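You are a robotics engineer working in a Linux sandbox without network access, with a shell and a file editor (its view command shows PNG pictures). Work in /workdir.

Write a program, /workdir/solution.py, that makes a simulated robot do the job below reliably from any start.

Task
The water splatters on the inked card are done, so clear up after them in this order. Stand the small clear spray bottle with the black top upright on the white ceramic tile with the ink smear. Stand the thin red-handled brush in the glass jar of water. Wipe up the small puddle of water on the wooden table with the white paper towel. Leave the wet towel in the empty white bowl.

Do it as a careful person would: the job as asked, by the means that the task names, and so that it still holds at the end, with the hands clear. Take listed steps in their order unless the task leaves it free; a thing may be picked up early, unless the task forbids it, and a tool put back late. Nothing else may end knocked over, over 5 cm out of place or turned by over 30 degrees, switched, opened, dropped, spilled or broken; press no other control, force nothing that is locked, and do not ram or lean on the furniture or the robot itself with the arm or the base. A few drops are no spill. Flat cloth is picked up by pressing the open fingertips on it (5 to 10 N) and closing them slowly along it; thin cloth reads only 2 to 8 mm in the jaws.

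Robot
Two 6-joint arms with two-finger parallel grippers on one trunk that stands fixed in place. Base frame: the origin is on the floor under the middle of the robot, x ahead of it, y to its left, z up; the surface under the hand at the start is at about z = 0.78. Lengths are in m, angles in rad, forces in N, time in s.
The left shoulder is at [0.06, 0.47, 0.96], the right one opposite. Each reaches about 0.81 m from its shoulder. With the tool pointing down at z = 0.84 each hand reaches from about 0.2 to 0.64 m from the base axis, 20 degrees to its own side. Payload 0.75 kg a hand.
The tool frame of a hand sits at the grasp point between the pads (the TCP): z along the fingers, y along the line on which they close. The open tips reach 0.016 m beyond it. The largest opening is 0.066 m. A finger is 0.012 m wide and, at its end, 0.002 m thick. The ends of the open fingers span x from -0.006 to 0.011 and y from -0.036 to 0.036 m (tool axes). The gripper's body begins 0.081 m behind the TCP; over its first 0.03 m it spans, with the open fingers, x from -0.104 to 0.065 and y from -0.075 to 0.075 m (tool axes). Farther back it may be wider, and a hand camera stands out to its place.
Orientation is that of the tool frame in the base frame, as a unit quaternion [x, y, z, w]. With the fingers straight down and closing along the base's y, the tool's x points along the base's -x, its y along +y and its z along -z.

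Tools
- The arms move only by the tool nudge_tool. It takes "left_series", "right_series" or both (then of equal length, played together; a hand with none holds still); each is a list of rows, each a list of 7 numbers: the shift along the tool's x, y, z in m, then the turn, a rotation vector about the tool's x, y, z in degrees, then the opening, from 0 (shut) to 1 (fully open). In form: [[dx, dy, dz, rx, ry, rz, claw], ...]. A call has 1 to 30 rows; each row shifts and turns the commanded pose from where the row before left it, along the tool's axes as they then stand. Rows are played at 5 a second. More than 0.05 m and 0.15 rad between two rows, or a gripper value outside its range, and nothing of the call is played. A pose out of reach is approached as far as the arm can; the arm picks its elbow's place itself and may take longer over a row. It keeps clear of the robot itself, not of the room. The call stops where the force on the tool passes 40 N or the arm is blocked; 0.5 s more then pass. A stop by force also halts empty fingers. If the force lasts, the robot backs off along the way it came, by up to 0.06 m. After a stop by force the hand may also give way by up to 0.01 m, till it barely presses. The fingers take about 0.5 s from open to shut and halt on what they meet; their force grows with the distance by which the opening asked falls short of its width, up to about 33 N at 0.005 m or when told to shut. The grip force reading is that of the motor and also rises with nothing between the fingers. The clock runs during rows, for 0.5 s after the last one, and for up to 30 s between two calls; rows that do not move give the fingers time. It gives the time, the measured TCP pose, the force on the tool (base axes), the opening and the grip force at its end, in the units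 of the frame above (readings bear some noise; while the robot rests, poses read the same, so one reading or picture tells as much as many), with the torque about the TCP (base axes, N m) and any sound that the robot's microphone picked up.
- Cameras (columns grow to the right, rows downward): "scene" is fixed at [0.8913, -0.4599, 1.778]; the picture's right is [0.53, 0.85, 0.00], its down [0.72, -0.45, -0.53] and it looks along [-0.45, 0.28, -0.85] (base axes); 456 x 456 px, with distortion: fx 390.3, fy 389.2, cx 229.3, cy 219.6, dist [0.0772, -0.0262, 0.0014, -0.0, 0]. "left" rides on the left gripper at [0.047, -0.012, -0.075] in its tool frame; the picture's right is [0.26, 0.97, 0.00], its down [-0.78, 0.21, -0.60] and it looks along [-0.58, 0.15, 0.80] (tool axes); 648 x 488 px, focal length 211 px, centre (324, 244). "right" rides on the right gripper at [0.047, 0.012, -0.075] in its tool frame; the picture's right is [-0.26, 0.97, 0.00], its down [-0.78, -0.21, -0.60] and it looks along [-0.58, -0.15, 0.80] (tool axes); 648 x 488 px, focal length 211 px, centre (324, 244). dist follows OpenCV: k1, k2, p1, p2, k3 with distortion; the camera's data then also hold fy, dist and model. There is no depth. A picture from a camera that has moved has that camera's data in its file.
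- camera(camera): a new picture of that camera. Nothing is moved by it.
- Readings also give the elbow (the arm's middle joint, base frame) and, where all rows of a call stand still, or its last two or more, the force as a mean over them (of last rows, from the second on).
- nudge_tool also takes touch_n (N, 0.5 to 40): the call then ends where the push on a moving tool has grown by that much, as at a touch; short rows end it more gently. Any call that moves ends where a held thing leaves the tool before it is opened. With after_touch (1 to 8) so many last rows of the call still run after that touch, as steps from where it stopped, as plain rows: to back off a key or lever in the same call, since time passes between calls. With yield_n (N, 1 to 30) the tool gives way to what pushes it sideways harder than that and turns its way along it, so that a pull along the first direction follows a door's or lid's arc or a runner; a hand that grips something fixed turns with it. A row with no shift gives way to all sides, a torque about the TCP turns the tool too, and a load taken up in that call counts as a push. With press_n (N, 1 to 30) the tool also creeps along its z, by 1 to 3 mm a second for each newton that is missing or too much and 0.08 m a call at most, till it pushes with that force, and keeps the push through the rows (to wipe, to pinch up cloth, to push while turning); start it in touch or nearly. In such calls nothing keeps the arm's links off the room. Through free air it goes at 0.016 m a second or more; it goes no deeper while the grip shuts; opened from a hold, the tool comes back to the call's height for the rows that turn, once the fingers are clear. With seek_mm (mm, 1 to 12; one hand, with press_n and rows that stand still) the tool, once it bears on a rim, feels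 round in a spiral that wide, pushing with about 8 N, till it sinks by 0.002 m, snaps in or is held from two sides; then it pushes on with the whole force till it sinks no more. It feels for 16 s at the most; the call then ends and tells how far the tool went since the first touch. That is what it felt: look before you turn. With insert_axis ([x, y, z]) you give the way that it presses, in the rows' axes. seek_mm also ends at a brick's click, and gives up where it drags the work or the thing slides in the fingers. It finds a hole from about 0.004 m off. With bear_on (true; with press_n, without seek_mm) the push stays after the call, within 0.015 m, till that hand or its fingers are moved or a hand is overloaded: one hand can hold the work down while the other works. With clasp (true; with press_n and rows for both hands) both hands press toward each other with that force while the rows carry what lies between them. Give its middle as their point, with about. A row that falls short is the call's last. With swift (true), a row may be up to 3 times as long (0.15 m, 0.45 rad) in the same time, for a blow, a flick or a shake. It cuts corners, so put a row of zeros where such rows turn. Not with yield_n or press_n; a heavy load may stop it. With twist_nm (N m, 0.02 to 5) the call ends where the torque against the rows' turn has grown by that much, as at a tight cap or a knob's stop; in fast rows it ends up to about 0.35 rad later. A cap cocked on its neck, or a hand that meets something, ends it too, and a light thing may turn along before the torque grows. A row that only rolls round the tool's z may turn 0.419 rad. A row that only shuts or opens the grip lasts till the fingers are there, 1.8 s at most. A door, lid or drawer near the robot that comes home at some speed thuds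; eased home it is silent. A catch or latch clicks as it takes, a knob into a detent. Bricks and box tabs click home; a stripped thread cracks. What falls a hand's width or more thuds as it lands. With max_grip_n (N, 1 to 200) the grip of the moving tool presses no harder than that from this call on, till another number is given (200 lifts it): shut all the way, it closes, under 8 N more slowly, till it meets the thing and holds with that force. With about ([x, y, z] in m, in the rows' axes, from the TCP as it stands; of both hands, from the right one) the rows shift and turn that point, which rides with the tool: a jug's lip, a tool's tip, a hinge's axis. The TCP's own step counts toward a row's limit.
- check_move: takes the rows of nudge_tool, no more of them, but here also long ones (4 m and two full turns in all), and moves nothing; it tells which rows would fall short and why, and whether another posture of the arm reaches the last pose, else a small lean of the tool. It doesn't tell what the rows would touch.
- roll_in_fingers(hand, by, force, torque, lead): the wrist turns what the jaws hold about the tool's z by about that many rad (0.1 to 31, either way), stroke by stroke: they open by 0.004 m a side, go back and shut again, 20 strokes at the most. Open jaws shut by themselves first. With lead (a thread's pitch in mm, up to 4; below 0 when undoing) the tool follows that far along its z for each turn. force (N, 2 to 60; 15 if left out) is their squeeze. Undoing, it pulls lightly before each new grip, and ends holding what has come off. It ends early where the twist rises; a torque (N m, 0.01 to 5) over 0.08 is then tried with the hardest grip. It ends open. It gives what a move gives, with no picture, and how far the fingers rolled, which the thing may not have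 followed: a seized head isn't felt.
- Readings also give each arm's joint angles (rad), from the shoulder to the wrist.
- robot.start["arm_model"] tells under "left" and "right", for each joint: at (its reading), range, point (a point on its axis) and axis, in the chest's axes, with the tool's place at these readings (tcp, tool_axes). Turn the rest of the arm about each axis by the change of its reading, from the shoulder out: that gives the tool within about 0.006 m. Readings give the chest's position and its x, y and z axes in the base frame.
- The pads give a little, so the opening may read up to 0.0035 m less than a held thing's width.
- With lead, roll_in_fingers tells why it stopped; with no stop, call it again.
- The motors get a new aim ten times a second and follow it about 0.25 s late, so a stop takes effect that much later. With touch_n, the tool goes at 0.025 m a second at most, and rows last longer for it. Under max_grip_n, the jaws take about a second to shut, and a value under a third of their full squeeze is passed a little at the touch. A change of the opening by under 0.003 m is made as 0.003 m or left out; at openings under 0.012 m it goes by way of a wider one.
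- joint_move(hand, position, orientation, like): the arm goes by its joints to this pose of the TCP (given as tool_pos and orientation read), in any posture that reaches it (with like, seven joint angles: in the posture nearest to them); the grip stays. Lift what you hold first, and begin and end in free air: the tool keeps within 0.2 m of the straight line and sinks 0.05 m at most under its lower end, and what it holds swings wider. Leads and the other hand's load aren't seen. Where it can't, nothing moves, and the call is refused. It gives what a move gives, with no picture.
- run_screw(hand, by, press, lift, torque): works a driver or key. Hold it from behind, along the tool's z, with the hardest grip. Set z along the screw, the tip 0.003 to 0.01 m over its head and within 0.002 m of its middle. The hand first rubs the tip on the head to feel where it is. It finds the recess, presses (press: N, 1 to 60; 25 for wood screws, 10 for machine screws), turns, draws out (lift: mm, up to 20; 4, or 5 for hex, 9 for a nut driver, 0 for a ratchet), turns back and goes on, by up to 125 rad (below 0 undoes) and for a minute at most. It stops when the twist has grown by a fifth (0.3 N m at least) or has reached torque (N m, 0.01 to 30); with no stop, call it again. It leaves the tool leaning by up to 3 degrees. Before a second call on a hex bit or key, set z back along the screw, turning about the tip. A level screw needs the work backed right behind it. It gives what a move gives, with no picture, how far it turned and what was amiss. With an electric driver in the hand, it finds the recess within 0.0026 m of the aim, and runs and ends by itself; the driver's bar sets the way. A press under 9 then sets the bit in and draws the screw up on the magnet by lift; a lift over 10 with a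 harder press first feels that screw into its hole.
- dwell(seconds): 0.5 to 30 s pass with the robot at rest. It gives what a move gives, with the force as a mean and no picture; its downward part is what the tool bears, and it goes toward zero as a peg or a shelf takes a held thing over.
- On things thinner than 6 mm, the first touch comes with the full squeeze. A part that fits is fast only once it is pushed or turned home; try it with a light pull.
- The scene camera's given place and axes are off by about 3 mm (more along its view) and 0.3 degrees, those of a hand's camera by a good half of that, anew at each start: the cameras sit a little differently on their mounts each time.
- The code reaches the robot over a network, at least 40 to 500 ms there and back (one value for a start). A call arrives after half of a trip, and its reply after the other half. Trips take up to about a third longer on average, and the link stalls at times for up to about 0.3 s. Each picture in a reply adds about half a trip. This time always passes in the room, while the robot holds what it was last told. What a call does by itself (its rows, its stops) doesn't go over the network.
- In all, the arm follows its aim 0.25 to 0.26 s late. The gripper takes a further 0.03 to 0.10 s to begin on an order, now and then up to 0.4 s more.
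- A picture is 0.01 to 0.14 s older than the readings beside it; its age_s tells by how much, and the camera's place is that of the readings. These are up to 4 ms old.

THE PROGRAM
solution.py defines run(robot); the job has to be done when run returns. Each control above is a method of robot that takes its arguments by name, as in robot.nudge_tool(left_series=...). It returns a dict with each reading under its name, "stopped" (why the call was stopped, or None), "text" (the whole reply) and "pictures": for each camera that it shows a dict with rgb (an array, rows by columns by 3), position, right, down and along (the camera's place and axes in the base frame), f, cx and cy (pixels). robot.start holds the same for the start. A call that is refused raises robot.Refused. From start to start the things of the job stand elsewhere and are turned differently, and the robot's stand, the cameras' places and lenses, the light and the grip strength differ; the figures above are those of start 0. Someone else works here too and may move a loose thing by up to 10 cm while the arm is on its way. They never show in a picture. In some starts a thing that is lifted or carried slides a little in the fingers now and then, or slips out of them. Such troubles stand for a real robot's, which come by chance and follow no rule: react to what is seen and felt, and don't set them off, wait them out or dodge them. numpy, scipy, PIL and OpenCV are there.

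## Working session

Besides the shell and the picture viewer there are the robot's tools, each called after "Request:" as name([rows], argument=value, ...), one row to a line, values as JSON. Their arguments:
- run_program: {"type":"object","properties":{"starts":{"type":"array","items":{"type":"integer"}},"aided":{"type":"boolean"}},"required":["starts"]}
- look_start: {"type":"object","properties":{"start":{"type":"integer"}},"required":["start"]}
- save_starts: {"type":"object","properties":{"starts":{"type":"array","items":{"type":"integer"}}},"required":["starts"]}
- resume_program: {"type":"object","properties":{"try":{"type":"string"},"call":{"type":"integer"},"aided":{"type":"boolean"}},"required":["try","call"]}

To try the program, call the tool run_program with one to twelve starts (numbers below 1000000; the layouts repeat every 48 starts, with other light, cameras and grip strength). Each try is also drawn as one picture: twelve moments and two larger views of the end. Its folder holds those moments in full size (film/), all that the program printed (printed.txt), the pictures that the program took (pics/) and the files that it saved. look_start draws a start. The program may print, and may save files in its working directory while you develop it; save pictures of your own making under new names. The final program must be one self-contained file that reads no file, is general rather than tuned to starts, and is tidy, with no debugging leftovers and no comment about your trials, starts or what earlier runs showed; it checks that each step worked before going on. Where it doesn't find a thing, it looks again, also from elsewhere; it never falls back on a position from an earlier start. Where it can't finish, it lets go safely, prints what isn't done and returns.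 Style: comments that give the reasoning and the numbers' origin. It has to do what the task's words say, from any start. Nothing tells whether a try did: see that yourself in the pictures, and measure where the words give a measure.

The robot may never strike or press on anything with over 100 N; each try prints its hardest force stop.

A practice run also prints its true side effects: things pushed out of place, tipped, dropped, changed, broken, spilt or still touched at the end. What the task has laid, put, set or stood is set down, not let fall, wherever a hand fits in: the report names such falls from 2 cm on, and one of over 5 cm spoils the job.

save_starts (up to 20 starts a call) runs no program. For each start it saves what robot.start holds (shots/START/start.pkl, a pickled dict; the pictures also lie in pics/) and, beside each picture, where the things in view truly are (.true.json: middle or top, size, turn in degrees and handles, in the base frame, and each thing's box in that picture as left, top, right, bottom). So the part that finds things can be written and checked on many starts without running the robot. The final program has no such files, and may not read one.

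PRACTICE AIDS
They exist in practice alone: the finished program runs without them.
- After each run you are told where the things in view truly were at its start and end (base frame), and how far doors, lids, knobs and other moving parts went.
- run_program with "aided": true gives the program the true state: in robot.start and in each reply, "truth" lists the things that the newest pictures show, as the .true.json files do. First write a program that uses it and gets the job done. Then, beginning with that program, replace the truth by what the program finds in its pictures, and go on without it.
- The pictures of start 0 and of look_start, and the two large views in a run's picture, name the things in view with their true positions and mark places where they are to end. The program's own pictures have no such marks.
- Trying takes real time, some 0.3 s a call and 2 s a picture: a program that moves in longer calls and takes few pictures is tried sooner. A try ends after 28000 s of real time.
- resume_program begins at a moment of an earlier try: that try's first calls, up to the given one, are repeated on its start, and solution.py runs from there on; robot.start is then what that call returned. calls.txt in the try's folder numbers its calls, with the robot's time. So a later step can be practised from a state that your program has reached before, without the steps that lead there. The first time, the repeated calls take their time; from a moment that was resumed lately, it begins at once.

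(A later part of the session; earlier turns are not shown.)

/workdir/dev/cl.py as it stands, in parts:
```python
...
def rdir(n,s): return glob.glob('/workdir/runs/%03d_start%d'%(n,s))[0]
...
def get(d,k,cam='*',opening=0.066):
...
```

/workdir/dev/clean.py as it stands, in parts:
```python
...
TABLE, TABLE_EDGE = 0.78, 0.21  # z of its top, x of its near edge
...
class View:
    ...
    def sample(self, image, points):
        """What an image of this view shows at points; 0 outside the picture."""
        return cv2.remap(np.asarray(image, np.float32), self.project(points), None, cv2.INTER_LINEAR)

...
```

Request:
run_program(starts=[480014,480015,480017,480018,480019,480020,480021,480023,480024,480025,480026,480027])

```text
start 480014: the program ran to its end; ended at 416 s after 173 calls; force stops 0; side effects: none; picture: runs/036_start480014/film.png
truly, at the start (base frame, m): mister bottle middle [0.42, 0.05, 0.831], turned -90.0 degrees; palette tile middle [0.632, -0.064, 0.783], turned 21.0 degrees; round brush middle [0.315, -0.295, 0.784], turned 155.0 degrees; water jar middle [0.479, -0.087, 0.823], turned -103.0 degrees; paper towel middle [0.62, 0.146, 0.784], its own corners [[0.525, 0.224, 0.785], [0.512, 0.087, 0.784], [0.716, 0.068, 0.785], [0.729, 0.205, 0.787]], 100% lying open; water dish middle [0.278, 0.546, 0.803], turned 17.0 degrees; spray button middle [0.42, 0.05, 0.904], slid to -0.0 (shut 0.0, open 0.006); spray top middle [0.42, 0.05, 0.843], turned -90.0 degrees; card offcut middle [0.566, 0.487, 0.783], its own corners [[0.578, 0.531, 0.783], [0.522, 0.475, 0.783], [0.554, 0.443, 0.783], [0.61, 0.5, 0.783]], 100% lying open; heat tool switch middle [0.65, -0.18, 0.834], slid to 0.0 (shut 0.0, open 0.012)
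truly, at the end (base frame, m): mister bottle middle [0.627, -0.059, 0.838], turned -74.0 degrees; palette tile middle [0.632, -0.064, 0.783], turned 21.0 degrees; round brush middle [0.496, -0.078, 0.859], turned -161.0 degrees; water jar middle [0.479, -0.087, 0.823], turned -103.0 degrees; paper towel middle [0.289, 0.538, 0.799], its own corners [[0.295, 0.485, 0.794], [0.335, 0.547, 0.785], [0.304, 0.607, 0.8], [0.215, 0.526, 0.8]], 32% lying open; water dish middle [0.278, 0.546, 0.803], turned 17.0 degrees
truly, parts that move: spray button slides from 0 (shut) to 6 (open) mm: -0 at the start, -0 to -0 on the way, -0 at the end; heat tool switch slides from 0 (shut) to 12 (open) mm: 0 at the start, 0 to 0 on the way, 0 at the end; embossing press lever turns from -18 (shut) to 0 (open) degrees: -18 at the start, -18 to -18 on the way, -18 at the end

start 480015: the program ran to its end; ended at 367 s after 165 calls; force stops 0; side effects: none; picture: runs/036_start480015/film.png
truly, at the start (base frame, m): mister bottle middle [0.42, -0.2, 0.831], turned -90.0 degrees; palette tile middle [0.696, -0.281, 0.783], turned -54.0 degrees; round brush middle [0.364, -0.47, 0.784], turned -59.0 degrees; water jar middle [0.448, -0.299, 0.823], turned -65.0 degrees; paper towel middle [0.62, -0.104, 0.784], its own corners [[0.525, -0.026, 0.785], [0.512, -0.163, 0.784], [0.716, -0.182, 0.785], [0.729, -0.045, 0.787]], 100% lying open; water dish middle [0.393, 0.329, 0.803], turned -68.0 degrees; spray button middle [0.42, -0.2, 0.904], slid to -0.0 (shut 0.0, open 0.006); spray top middle [0.42, -0.2, 0.843], turned -90.0 degrees; heat tool switch middle [0.65, -0.43, 0.834], slid to 0.0 (shut 0.0, open 0.012); card offcut middle [0.566, 0.237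, 0.783], its own corners [[0.578, 0.281, 0.783], [0.522, 0.225, 0.783], [0.554, 0.193, 0.783], [0.61, 0.25, 0.783]], 100% lying open; heat tool middle [0.687, -0.43, 0.805], turned -90.0 degrees
truly, at the end (base frame, m): mister bottle middle [0.687, -0.268, 0.838], turned -73.0 degrees; palette tile middle [0.696, -0.281, 0.783], turned -54.0 degrees; round brush middle [0.457, -0.282, 0.859], turned -124.0 degrees; water jar middle [0.448, -0.299, 0.823], turned -65.0 degrees; paper towel middle [0.387, 0.325, 0.797], its own corners [[0.325, 0.326, 0.81], [0.387, 0.261, 0.822], [0.401, 0.325, 0.807], [0.39, 0.396, 0.807]], 33% lying open; water dish middle [0.393, 0.329, 0.803], turned -68.0 degrees
truly, parts that move: spray button slides from 0 (shut) to 6 (open) mm: -0 at the start, -0 to -0 on the way, -0 at the end; heat tool switch slides from 0 (shut) to 12 (open) mm: 0 at the start, 0 to 0 on the way, 0 at the end; embossing press lever turns from -18 (shut) to 0 (open) degrees: -18 at the start, -18 to -18 on the way, -18 at the end

start 480017: the program ran to its end; ended at 416 s after 176 calls; force stops 0; side effects: none; picture: runs/036_start480017/film.png
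truly, at the start (base frame, m): mister bottle middle [0.42, 0.0, 0.831], turned -90.0 degrees; palette tile middle [0.66, -0.11, 0.783], turned 59.0 degrees; round brush middle [0.285, -0.345, 0.784], turned -98.0 degrees; water jar middle [0.353, -0.1, 0.823], turned -150.0 degrees; paper towel middle [0.62, 0.096, 0.784], its own corners [[0.525, 0.174, 0.785], [0.512, 0.037, 0.784], [0.716, 0.018, 0.785], [0.729, 0.155, 0.787]], 100% lying open; water dish middle [0.354, 0.488, 0.803], turned -88.0 degrees; spray button middle [0.42, 0.0, 0.904], slid to -0.0 (shut 0.0, open 0.006); spray top middle [0.42, 0.0, 0.843], turned -90.0 degrees; heat tool switch middle [0.65, -0.23, 0.834], slid to 0.0 (shut 0.0, open 0.012); heat tool middle [0.687, -0.23, 0.805], turned -90.0 degrees
truly, at the end (base frame, m): mister bottle middle [0.656, -0.101, 0.838], turned -40.0 degrees; palette tile middle [0.66, -0.11, 0.783], turned 59.0 degrees; round brush middle [0.369, -0.089, 0.859], turned -154.0 degrees; water jar middle [0.353, -0.1, 0.823], turned -150.0 degrees; paper towel middle [0.34, 0.482, 0.797], its own corners [[0.36, 0.543, 0.792], [0.304, 0.501, 0.785], [0.365, 0.427, 0.807], [0.383, 0.476, 0.79]], 25% lying open; water dish middle [0.354, 0.488, 0.803], turned -88.0 degrees
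truly, parts that move: spray button slides from 0 (shut) to 6 (open) mm: -0 at the start, -0 to -0 on the way, -0 at the end; heat tool switch slides from 0 (shut) to 12 (open) mm: 0 at the start, 0 to 0 on the way, 0 at the end; embossing press lever turns from -18 (shut) to 0 (open) degrees: -18 at the start, -18 to -18 on the way, -18 at the end

start 480018: the program ran to its end; ended at 420 s after 190 calls; force stops 0; side effects: none; picture: runs/036_start480018/film.png
truly, at the start (base frame, m): mister bottle middle [0.42, 0.0, 0.831], turned -90.0 degrees; palette tile middle [0.6, -0.116, 0.783], turned 29.0 degrees; round brush middle [0.325, -0.171, 0.784], turned -71.0 degrees; water jar middle [0.458, -0.099, 0.823], turned 105.0 degrees; paper towel middle [0.62, 0.096, 0.784], its own corners [[0.525, 0.174, 0.785], [0.512, 0.037, 0.784], [0.716, 0.018, 0.785], [0.729, 0.155, 0.787]], 100% lying open; water dish middle [0.337, 0.49, 0.803], turned -153.0 degrees; spray button middle [0.42, 0.0, 0.904], slid to -0.0 (shut 0.0, open 0.006); spray top middle [0.42, 0.0, 0.843], turned -90.0 degrees
truly, at the end (base frame, m): mister bottle middle [0.602, -0.121, 0.838], turned -37.0 degrees; palette tile middle [0.6, -0.116, 0.783], turned 29.0 degrees; round brush middle [0.464, -0.081, 0.859], turned -113.0 degrees; water jar middle [0.458, -0.099, 0.823], turned 105.0 degrees; paper towel middle [0.322, 0.479, 0.8], its own corners [[0.385, 0.459, 0.791], [0.36, 0.477, 0.789], [0.315, 0.558, 0.822], [0.31, 0.454, 0.785]], 23% lying open; water dish middle [0.337, 0.49, 0.803], turned -153.0 degrees
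truly, parts that move: spray button slides from 0 (shut) to 6 (open) mm: -0 at the start, -0 to -0 on the way, -0 at the end; heat tool switch slides from 0 (shut) to 12 (open) mm: 0 at the start, 0 to 0 on the way, 0 at the end; embossing press lever turns from -18 (shut) to 0 (open) degrees: -18 at the start, -18 to -18 on the way, -18 at the end

start 480019: the program ran to its end; ended at 333 s after 168 calls; force stops 0; side effects: none; picture: runs/036_start480019/film.png
truly, at the start (base frame, m): mister bottle middle [0.42, 0.0, 0.831], turned -90.0 degrees; palette tile middle [0.683, -0.131, 0.783], turned 2.0 degrees; round brush middle [0.408, -0.289, 0.784], turned 110.0 degrees; water jar middle [0.47, -0.1, 0.823], turned 130.0 degrees; paper towel middle [0.62, 0.096, 0.784], its own corners [[0.525, 0.174, 0.785], [0.512, 0.037, 0.784], [0.716, 0.018, 0.785], [0.729, 0.155, 0.787]], 100% lying open; water dish middle [0.318, 0.356, 0.803], turned 170.0 degrees; spray button middle [0.42, 0.0, 0.904], slid to -0.0 (shut 0.0, open 0.006); spray top middle [0.42, 0.0, 0.843], turned -90.0 degrees
truly, at the end (base frame, m): mister bottle middle [0.673, -0.13, 0.838], turned -78.0 degrees; palette tile middle [0.683, -0.131, 0.783], turned 2.0 degrees; round brush middle [0.474, -0.081, 0.859], turned -115.0 degrees; water jar middle [0.47, -0.1, 0.823], turned 130.0 degrees; paper towel middle [0.307, 0.346, 0.796], its own corners [[0.295, 0.298, 0.788], [0.351, 0.314, 0.791], [0.368, 0.395, 0.79], [0.269, 0.362, 0.795]], 30% lying open; water dish middle [0.318, 0.356, 0.803], turned 170.0 degrees
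truly, parts that move: spray button slides from 0 (shut) to 6 (open) mm: -0 at the start, -0 to -0 on the way, -0 at the end; heat tool switch slides from 0 (shut) to 12 (open) mm: 0 at the start, 0 to 0 on the way, 0 at the end; embossing press lever turns from -18 (shut) to 0 (open) degrees: -18 at the start, -18 to -18 on the way, -18 at the end

start 480020: the program ran to its end; ended at 411 s after 185 calls; force stops 0; side effects: none; picture: runs/036_start480020/film.png
truly, at the start (base frame, m): mister bottle middle [0.42, 0.0, 0.831], turned -90.0 degrees; palette tile middle [0.581, -0.085, 0.783], turned -76.0 degrees; round brush middle [0.357, -0.345, 0.784], turned -78.0 degrees; water jar middle [0.447, -0.177, 0.823], turned -67.0 degrees; paper towel middle [0.62, 0.096, 0.784], its own corners [[0.525, 0.174, 0.785], [0.512, 0.037, 0.784], [0.716, 0.018, 0.785], [0.729, 0.155, 0.787]], 100% lying open; water dish middle [0.305, 0.5, 0.803], turned -168.0 degrees; spray button middle [0.42, 0.0, 0.904], slid to -0.0 (shut 0.0, open 0.006); spray top middle [0.42, 0.0, 0.843], turned -90.0 degrees; heat tool switch middle [0.65, -0.23, 0.834], slid to 0.0 (shut 0.0, open 0.012); heat tool middle [0.687, -0.23, 0.805], turned -90.0 degrees
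truly, at the end (base frame, m): mister bottle middle [0.573, -0.084, 0.838], turned -44.0 degrees; palette tile middle [0.581, -0.085, 0.783], turned -76.0 degrees; round brush middle [0.455, -0.16, 0.859], turned -123.0 degrees; water jar middle [0.447, -0.177, 0.823], turned -67.0 degrees; paper towel middle [0.304, 0.494, 0.798], its own corners [[0.325, 0.443, 0.785], [0.311, 0.511, 0.851], [0.344, 0.506, 0.83], [0.296, 0.516, 0.795]], 19% lying open; water dish middle [0.305, 0.5, 0.803], turned -168.0 degrees
truly, parts that move: spray button slides from 0 (shut) to 6 (open) mm: -0 at the start, -0 to -0 on the way, -0 at the end; heat tool switch slides from 0 (shut) to 12 (open) mm: 0 at the start, 0 to 0 on the way, 0 at the end; embossing press lever turns from -18 (shut) to 0 (open) degrees: -18 at the start, -18 to -18 on the way, -18 at the end
Trouble: stopped in row 8 (left hand): the held thing left the tool; the commanded pose is now the measured one

start 480021: the program ran to its end; ended at 451 s after 199 calls; force stops 0; side effects: none; picture: runs/036_start480021/film.png
truly, at the start (base frame, m): mister bottle middle [0.42, 0.05, 0.831], turned -90.0 degrees; palette tile middle [0.635, -0.057, 0.783], turned -141.0 degrees; round brush middle [0.247, -0.15, 0.784], turned 55.0 degrees; water jar middle [0.37, -0.042, 0.823], turned 138.0 degrees; paper towel middle [0.62, 0.146, 0.784], its own corners [[0.525, 0.224, 0.785], [0.512, 0.087, 0.784], [0.716, 0.067, 0.785], [0.729, 0.204, 0.787]], 100% lying open; water dish middle [0.309, 0.449, 0.803], turned -124.0 degrees; spray button middle [0.42, 0.05, 0.904], slid to -0.0 (shut 0.0, open 0.006); spray top middle [0.42, 0.05, 0.843], turned -90.0 degrees; heat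 tool switch middle [0.65, -0.18, 0.834], slid to 0.0 (shut 0.0, open 0.012)
truly, at the end (base frame, m): mister bottle middle [0.62, -0.043, 0.838], turned -34.0 degrees; palette tile middle [0.635, -0.057, 0.783], turned -141.0 degrees; round brush middle [0.388, -0.038, 0.859], turned -166.0 degrees; water jar middle [0.37, -0.042, 0.823], turned 138.0 degrees; paper towel middle [0.304, 0.437, 0.797], its own corners [[0.276, 0.396, 0.789], [0.363, 0.431, 0.82], [0.34, 0.494, 0.809], [0.251, 0.447, 0.785]], 27% lying open; water dish middle [0.309, 0.449, 0.803], turned -124.0 degrees
truly, parts that move: spray button slides from 0 (shut) to 6 (open) mm: -0 at the start, -0 to -0 on the way, -0 at the end; heat tool switch slides from 0 (shut) to 12 (open) mm: 0 at the start, 0 to 0 on the way, 0 at the end; embossing press lever turns from -18 (shut) to 0 (open) degrees: -18 at the start, -18 to -18 on the way, -18 at the end

start 480023: the program ran to its end; ended at 371 s after 194 calls; force stops 0; side effects: none; picture: runs/036_start480023/film.png
truly, at the start (base frame, m): mister bottle middle [0.42, -0.2, 0.831], turned -90.0 degrees; palette tile middle [0.716, -0.287, 0.783], turned 62.0 degrees; round brush middle [0.312, -0.416, 0.784], turned -116.0 degrees; water jar middle [0.429, -0.403, 0.823], turned 19.0 degrees; paper towel middle [0.62, -0.104, 0.784], its own corners [[0.525, -0.026, 0.785], [0.512, -0.163, 0.784], [0.716, -0.182, 0.785], [0.729, -0.045, 0.787]], 100% lying open; water dish middle [0.295, 0.276, 0.803], turned 87.0 degrees; spray button middle [0.42, -0.2, 0.904], slid to -0.0 (shut 0.0, open 0.006); spray top middle [0.42, -0.2, 0.843], turned -90.0 degrees; heat tool switch middle [0.65,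 -0.43, 0.834], slid to 0.0 (shut 0.0, open 0.012); card offcut middle [0.566, 0.237, 0.783], its own corners [[0.578, 0.281, 0.783], [0.522, 0.225, 0.783], [0.554, 0.193, 0.783], [0.61, 0.25, 0.783]], 100% lying open
truly, at the end (base frame, m): mister bottle middle [0.706, -0.282, 0.838], turned -147.0 degrees; palette tile middle [0.716, -0.287, 0.783], turned 62.0 degrees; round brush middle [0.435, -0.385, 0.859], turned -121.0 degrees; water jar middle [0.429, -0.403, 0.823], turned 19.0 degrees; paper towel middle [0.285, 0.28, 0.799], its own corners [[0.223, 0.285, 0.828], [0.258, 0.219, 0.811], [0.357, 0.277, 0.785], [0.295, 0.34, 0.793]], 33% lying open; water dish middle [0.295, 0.276, 0.803], turned 87.0 degrees
truly, parts that move: spray button slides from 0 (shut) to 6 (open) mm: -0 at the start, -0 to -0 on the way, -0 at the end; heat tool switch slides from 0 (shut) to 12 (open) mm: 0 at the start, 0 to 0 on the way, 0 at the end; embossing press lever turns from -18 (shut) to 0 (open) degrees: -18 at the start, -18 to -18 on the way, -18 at the end

start 480024: the program ran to its end; ended at 380 s after 188 calls; force stops 0; side effects: none; picture: runs/036_start480024/film.png
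truly, at the start (base frame, m): mister bottle middle [0.42, -0.05, 0.831], turned -90.0 degrees; palette tile middle [0.723, -0.143, 0.783], turned -43.0 degrees; round brush middle [0.385, -0.411, 0.784], turned 165.0 degrees; water jar middle [0.417, -0.317, 0.823], turned -163.0 degrees; paper towel middle [0.62, 0.046, 0.784], its own corners [[0.525, 0.124, 0.785], [0.512, -0.013, 0.784], [0.716, -0.033, 0.785], [0.729, 0.104, 0.787]], 100% lying open; water dish middle [0.353, 0.456, 0.803], turned 75.0 degrees; spray button middle [0.42, -0.05, 0.904], slid to -0.0 (shut 0.0, open 0.006); spray top middle [0.42, -0.05, 0.843], turned -90.0 degrees; heat tool switch middle [0.65, -0.28, 0.834], slid to 0.0 (shut 0.0, open 0.012); heat tool middle [0.687, -0.28, 0.805], turned -90.0 degrees; card offcut middle [0.566, 0.387, 0.783], its own corners [[0.579, 0.431, 0.783], [0.522, 0.375, 0.783], [0.554, 0.343, 0.783], [0.61, 0.4, 0.783]], 100% lying open
truly, at the end (base frame, m): mister bottle middle [0.714, -0.136, 0.838], turned -137.0 degrees; palette tile middle [0.723, -0.143, 0.783], turned -43.0 degrees; round brush middle [0.424, -0.3, 0.859], turned -113.0 degrees; water jar middle [0.417, -0.317, 0.823], turned -163.0 degrees; paper towel middle [0.352, 0.448, 0.796], its own corners [[0.353, 0.399, 0.79], [0.368, 0.41, 0.806], [0.36, 0.516, 0.787], [0.307, 0.454, 0.785]], 20% lying open; water dish middle [0.353, 0.456, 0.803], turned 75.0 degrees
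truly, parts that move: spray button slides from 0 (shut) to 6 (open) mm: -0 at the start, -0 to -0 on the way, -0 at the end; heat tool switch slides from 0 (shut) to 12 (open) mm: 0 at the start, 0 to 0 on the way, 0 at the end; embossing press lever turns from -18 (shut) to 0 (open) degrees: -18 at the start, -18 to -18 on the way, -18 at the end
Trouble: stopped in row 4 (left hand): the held thing left the tool; the commanded pose is now the measured one

start 480025: the program ran to its end; ended at 347 s after 171 calls; force stops 0; side effects: none; picture: runs/036_start480025/film.png
truly, at the start (base frame, m): mister bottle middle [0.42, -0.2, 0.831], turned -90.0 degrees; palette tile middle [0.651, -0.299, 0.783], turned -3.0 degrees; round brush middle [0.302, -0.371, 0.784], turned 62.0 degrees; water jar middle [0.472, -0.27, 0.823], turned -176.0 degrees; paper towel middle [0.62, -0.104, 0.784], its own corners [[0.525, -0.026, 0.785], [0.512, -0.163, 0.784], [0.716, -0.183, 0.785], [0.729, -0.046, 0.787]], 100% lying open; water dish middle [0.36, 0.269, 0.803], turned 177.0 degrees; spray button middle [0.42, -0.2, 0.904], slid to -0.0 (shut 0.0, open 0.006); spray top middle [0.42, -0.2, 0.843], turned -90.0 degrees; card offcut middle [0.566, 0.237, 0.783], its own corners [[0.578, 0.281, 0.783], [0.522, 0.225, 0.783], [0.554, 0.193, 0.783], [0.61, 0.25, 0.783]], 100% lying open
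truly, at the end (base frame, m): mister bottle middle [0.64, -0.286, 0.838], turned -86.0 degrees; palette tile middle [0.651, -0.299, 0.783], turned -3.0 degrees; round brush middle [0.489, -0.278, 0.859], turned 156.0 degrees; water jar middle [0.472, -0.27, 0.823], turned -176.0 degrees; paper towel middle [0.358, 0.265, 0.797], its own corners [[0.285, 0.265, 0.827], [0.345, 0.21, 0.823], [0.396, 0.216, 0.793], [0.399, 0.323, 0.805]], 34% lying open; water dish middle [0.36, 0.269, 0.803], turned 177.0 degrees
truly, parts that move: spray button slides from 0 (shut) to 6 (open) mm: -0 at the start, -0 to -0 on the way, -0 at the end; heat tool switch slides from 0 (shut) to 12 (open) mm: 0 at the start, 0 to 0 on the way, 0 at the end; embossing press lever turns from -18 (shut) to 0 (open) degrees: -18 at the start, -18 to -18 on the way, -18 at the end

start 480026: the program ran to its end; ended at 354 s after 185 calls; force stops 0; side effects: none; picture: runs/036_start480026/film.png
truly, at the start (base frame, m): mister bottle middle [0.42, -0.05, 0.831], turned -90.0 degrees; palette tile middle [0.613, -0.156, 0.783], turned 18.0 degrees; round brush middle [0.4, -0.167, 0.784], turned -141.0 degrees; water jar middle [0.429, -0.339, 0.823], turned 122.0 degrees; paper towel middle [0.62, 0.046, 0.784], its own corners [[0.525, 0.124, 0.785], [0.512, -0.013, 0.784], [0.716, -0.032, 0.785], [0.729, 0.105, 0.787]], 100% lying open; water dish middle [0.368, 0.372, 0.803], turned -67.0 degrees; spray button middle [0.42, -0.05, 0.904], slid to -0.0 (shut 0.0, open 0.006); spray top middle [0.42, -0.05, 0.843], turned -90.0 degrees; card offcut middle [0.566, 0.387, 0.783], its own corners [[0.578, 0.431, 0.783], [0.522, 0.375, 0.783], [0.554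, 0.343, 0.783], [0.61, 0.4, 0.783]], 100% lying open
truly, at the end (base frame, m): mister bottle middle [0.603, -0.147, 0.838], turned -157.0 degrees; palette tile middle [0.613, -0.156, 0.783], turned 18.0 degrees; round brush middle [0.434, -0.32, 0.859], turned -114.0 degrees; water jar middle [0.429, -0.339, 0.823], turned 122.0 degrees; paper towel middle [0.365, 0.361, 0.799], its own corners [[0.337, 0.315, 0.785], [0.41, 0.323, 0.8], [0.41, 0.421, 0.799], [0.331, 0.384, 0.785]], 33% lying open; water dish middle [0.368, 0.372, 0.803], turned -67.0 degrees
truly, parts that move: spray button slides from 0 (shut) to 6 (open) mm: -0 at the start, -0 to -0 on the way, -0 at the end; heat tool switch slides from 0 (shut) to 12 (open) mm: 0 at the start, 0 to 0 on the way, 0 at the end; embossing press lever turns from -18 (shut) to 0 (open) degrees: -18 at the start, -18 to -18 on the way, -18 at the end
Trouble: the brush is no longer where it was

start 480027: the program ran to its end; ended at 408 s after 204 calls; force stops 0; side effects: none; picture: runs/036_start480027/film.png
truly, at the start (base frame, m): mister bottle middle [0.47, 0.05, 0.831], turned -90.0 degrees; palette tile middle [0.56, -0.101, 0.783], turned 178.0 degrees; round brush middle [0.337, -0.272, 0.784], turned -83.0 degrees; water jar middle [0.363, -0.053, 0.823], turned 97.0 degrees; paper towel middle [0.67, 0.146, 0.784], its own corners [[0.575, 0.224, 0.785], [0.562, 0.087, 0.784], [0.766, 0.067, 0.785], [0.779, 0.204, 0.787]], 100% lying open; water dish middle [0.33, 0.457, 0.803], turned 86.0 degrees; spray button middle [0.47, 0.05, 0.904], slid to -0.0 (shut 0.0, open 0.006); spray top middle [0.47, 0.05, 0.843], turned -90.0 degrees
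truly, at the end (base frame, m): mister bottle middle [0.559, -0.095, 0.838], turned -152.0 degrees; palette tile middle [0.56, -0.101, 0.783], turned 178.0 degrees; round brush middle [0.382, -0.052, 0.859], turned 179.0 degrees; water jar middle [0.363, -0.053, 0.823], turned 97.0 degrees; paper towel middle [0.329, 0.45, 0.797], its own corners [[0.305, 0.405, 0.787], [0.366, 0.454, 0.839], [0.377, 0.482, 0.795], [0.313, 0.476, 0.787]], 20% lying open; water dish middle [0.33, 0.457, 0.803], turned 86.0 degrees; spray button middle [0.559, -0.095, 0.911], slid to -0.0 (shut 0.0, open 0.006); spray top middle [0.559, -0.095, 0.85], turned -152.0 degrees
truly, parts that move: spray button slides from 0 (shut) to 6 (open) mm: -0 at the start, -0 to -0 on the way, -0 at the end; heat tool switch slides from 0 (shut) to 12 (open) mm: 0 at the start, 0 to 0 on the way, 0 at the end; embossing press lever turns from -18 (shut) to 0 (open) degrees: -18 at the start, -18 to -18 on the way, -18 at the end
Trouble: stopped in row 5 (left hand): the held thing left the tool; the commanded pose is now the measured one
```

```bash
cd /workdir/dev; cat ends2.py; python ends2.py 36
```

```text
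# puddle spot before / after (scene camera, seen from above) and the last hand picture of the bowl
import sys,glob,cv2,json,numpy as np
import clean as S
def view(f,wood=None):
    j=json.load(open(f[:-4]+'.json')) if 'scene' not in f else json.load(open(f.rsplit('/',1)[0]+'/000_scene.json'))
    j=dict(j); j['rgb']=cv2.imread(f)[...,::-1]; return S.View(j,wood)
ims=[]
for run in sys.argv[1:]:
  for d in sorted(glob.glob('/workdir/runs/%03d_start*'%int(run)),key=lambda d:int(d.split('start')[1])):
    fs=sorted(glob.glob(d+'/pics/*scene.png'))
    a=view(fs[0]); b=view(fs[-1],a.wood)
    area=(S.GRID[...,0]>0.3)&(S.GRID[...,0]<0.48)&(abs(S.GRID[...,1]-0.05)<0.25)
    c=S.peak(S.place_map([a],'puddle')[0]*area).centre
    g=np.dstack(np.meshgrid(np.linspace(-.1,.1,160)+c[0],np.linspace(-.1,.1,160)+c[1],[S.TABLE],indexing='ij'))
    p=[v.sample(v.rgb,g)[...,::-1] for v in (a,b)]
    p=[np.clip((x-np.median(x,(0,1)))*2.5+np.median(x,(0,1)),0,255).astype(np.uint8) for x in p]
    l=cv2.imread(sorted(glob.glob(d+'/pics/*left.png'))[-1])
    p.append(cv2.resize(l[0:200,195:395],(160,160)))
    im=np.hstack(p); cv2.putText(im,d.split('start')[1],(4,16),0,0.55,(255,0,0),2); ims.append(im)
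while len(ims)%4: ims.append(ims[0]*0)
cv2.imwrite('a.png',np.vstack([np.hstack(ims[i:i+4]) for i in range(0,len(ims),4)]))
```

View /workdir/dev/a.png

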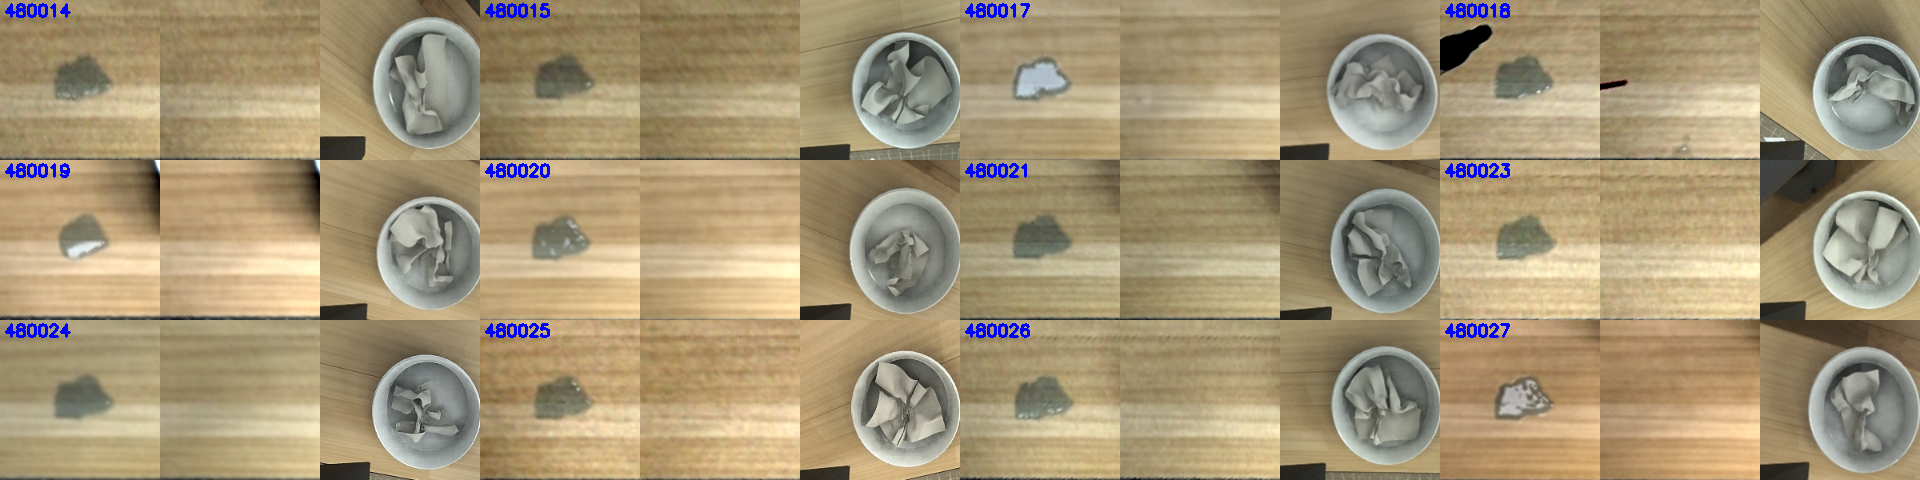

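```bash
cd /workdir/dev; ls ../runs/036_start480018/pics/*.png | sed 's/.*\///' | tr '\n' ' '; cat sheet.py
```

```text
000_left.png 000_right.png 000_scene.png 004_left.png 006_left.png 009_left.png 011_left.png 015_right.png 018_right.png 020_right.png 023_right.png 027_left.png 028_scene.png 033_right.png 035_right.png 038_right.png 045_right.png 049_right.png 053_right.png 054_left.png 055_scene.png 057_right.png 058_left.png 059_scene.png 070_right.png 071_scene.png 073_right.png 074_scene.png 078_right.png 081_right.png 084_right.png 095_right.png 096_left.png 097_scene.png 099_right.png 100_left.png 101_scene.png 103_right.png 104_left.png 105_scene.png 113_right.png 114_scene.png 117_left.png 118_scene.png 120_left.png 121_scene.png 125_left.png 141_left.png 142_scene.png 146_left.png 172_right.png 173_scene.png 187_right.png 188_scene.png 193_left.png 194_right.png 195_scene.png 197_left.png 198_right.png 199_scene.png 206_left.png 207_scene.png 210_right.png 211_scene.png 213_right.png 214_scene.png import sys,glob,cv2,numpy as np
d=glob.glob('/workdir/runs/%s*/pics'%sys.argv[1])[0]; n=int(sys.argv[2]); ims=[]
for k in sys.argv[3:]:
    f=glob.glob(d+'/%03d_*.png'%int(k))[0]; im=cv2.resize(cv2.imread(f),(432,325),interpolation=cv2.INTER_AREA)
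    cv2.putText(im,f.split('/')[-1][:-4],(4,318),0,0.55,(0,255,255),1); ims.append(im)
while len(ims)%n: ims.append(ims[0]*0)
cv2.imwrite('/workdir/dev/a.png',np.vstack([np.hstack(ims[i:i+n]) for i in range(0,len(ims),n)]))
```

View /workdir/runs/036_start480018/film.png

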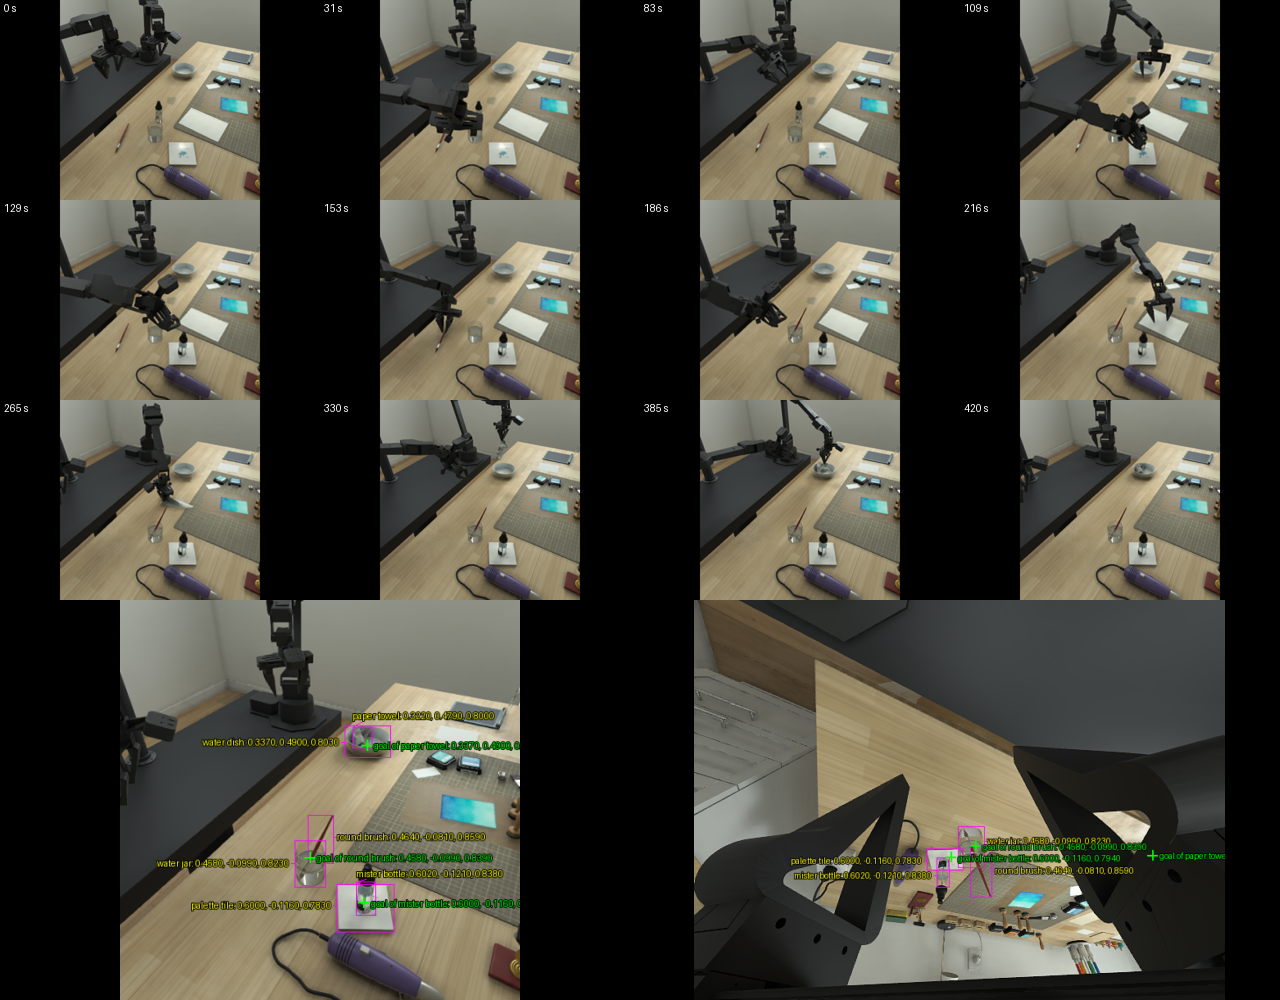

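```bash
cd /workdir/dev; cat > t9.py <<'E'
from cl import *
d=rdir(36,480018); ims=[]
g=np.dstack(np.meshgrid(np.linspace(-.15,.15,400)+0.42,np.linspace(-.15,.15,400)+0.14,[TABLE],indexing='ij'))
for k in (117,172,187,210,213,214):
    v=get(d,k); im=v.sample(v.rgb,g); im=np.clip((im-np.median(im,(0,1)))*2+np.median(im,(0,1)),0,255).astype(np.uint8); cv2.putText(im,v.name,(4,16),0,0.55,(255,0,0),2); ims.append(im)
cv2.imwrite('a.png',np.vstack([np.hstack(ims[:3]),np.hstack(ims[3:])])[...,::-1])
E
python t9.py; sed -n '/^def find_water/,/^def /p' p2_find.py
```

```text
def find_water(view, wood):
    """The wet cells among those of bare wood, and the cells that this view can judge.

    The boards differ in colour as much as wet and dry do, so each cell is compared with its neighbours along the grain.
    """
    pale, light = (view.sample(view.shades[shade], GRID) for shade in ("pale", "light"))
    paper = grow(shrink(blur(pale, 1) > 0.55, 5), 15)  # with its shadow
    bare = wood & shrink(view.sample(view.free, GRID) > 0.99, 5) & ~paper
    bare &= bare.sum(1, keepdims=True) > 50  # twice the puddle's width, so that a row's median is dry

    def excess(image, window):
        result = np.zeros_like(image)
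        for row in np.flatnonzero(bare.any(1)):
            values = image[row, bare[row]]
            result[row, bare[row]] = values - ndimage.median_filter(values, window, mode="nearest")
        return blur(result, 1)

    # Water is greyer than the wood but not brighter. A window of 18 cm shows a puddle, taken at half its contrast;
    # one of 6 cm follows the wood more closely and so shows fainter, small rests.
    broad, small = (excess(pale, window) - 2 * np.maximum(excess(light, window), 0) for window in (71, 25))
    return bare & ((broad > 0.11) | (small > 0.06)), bare
```

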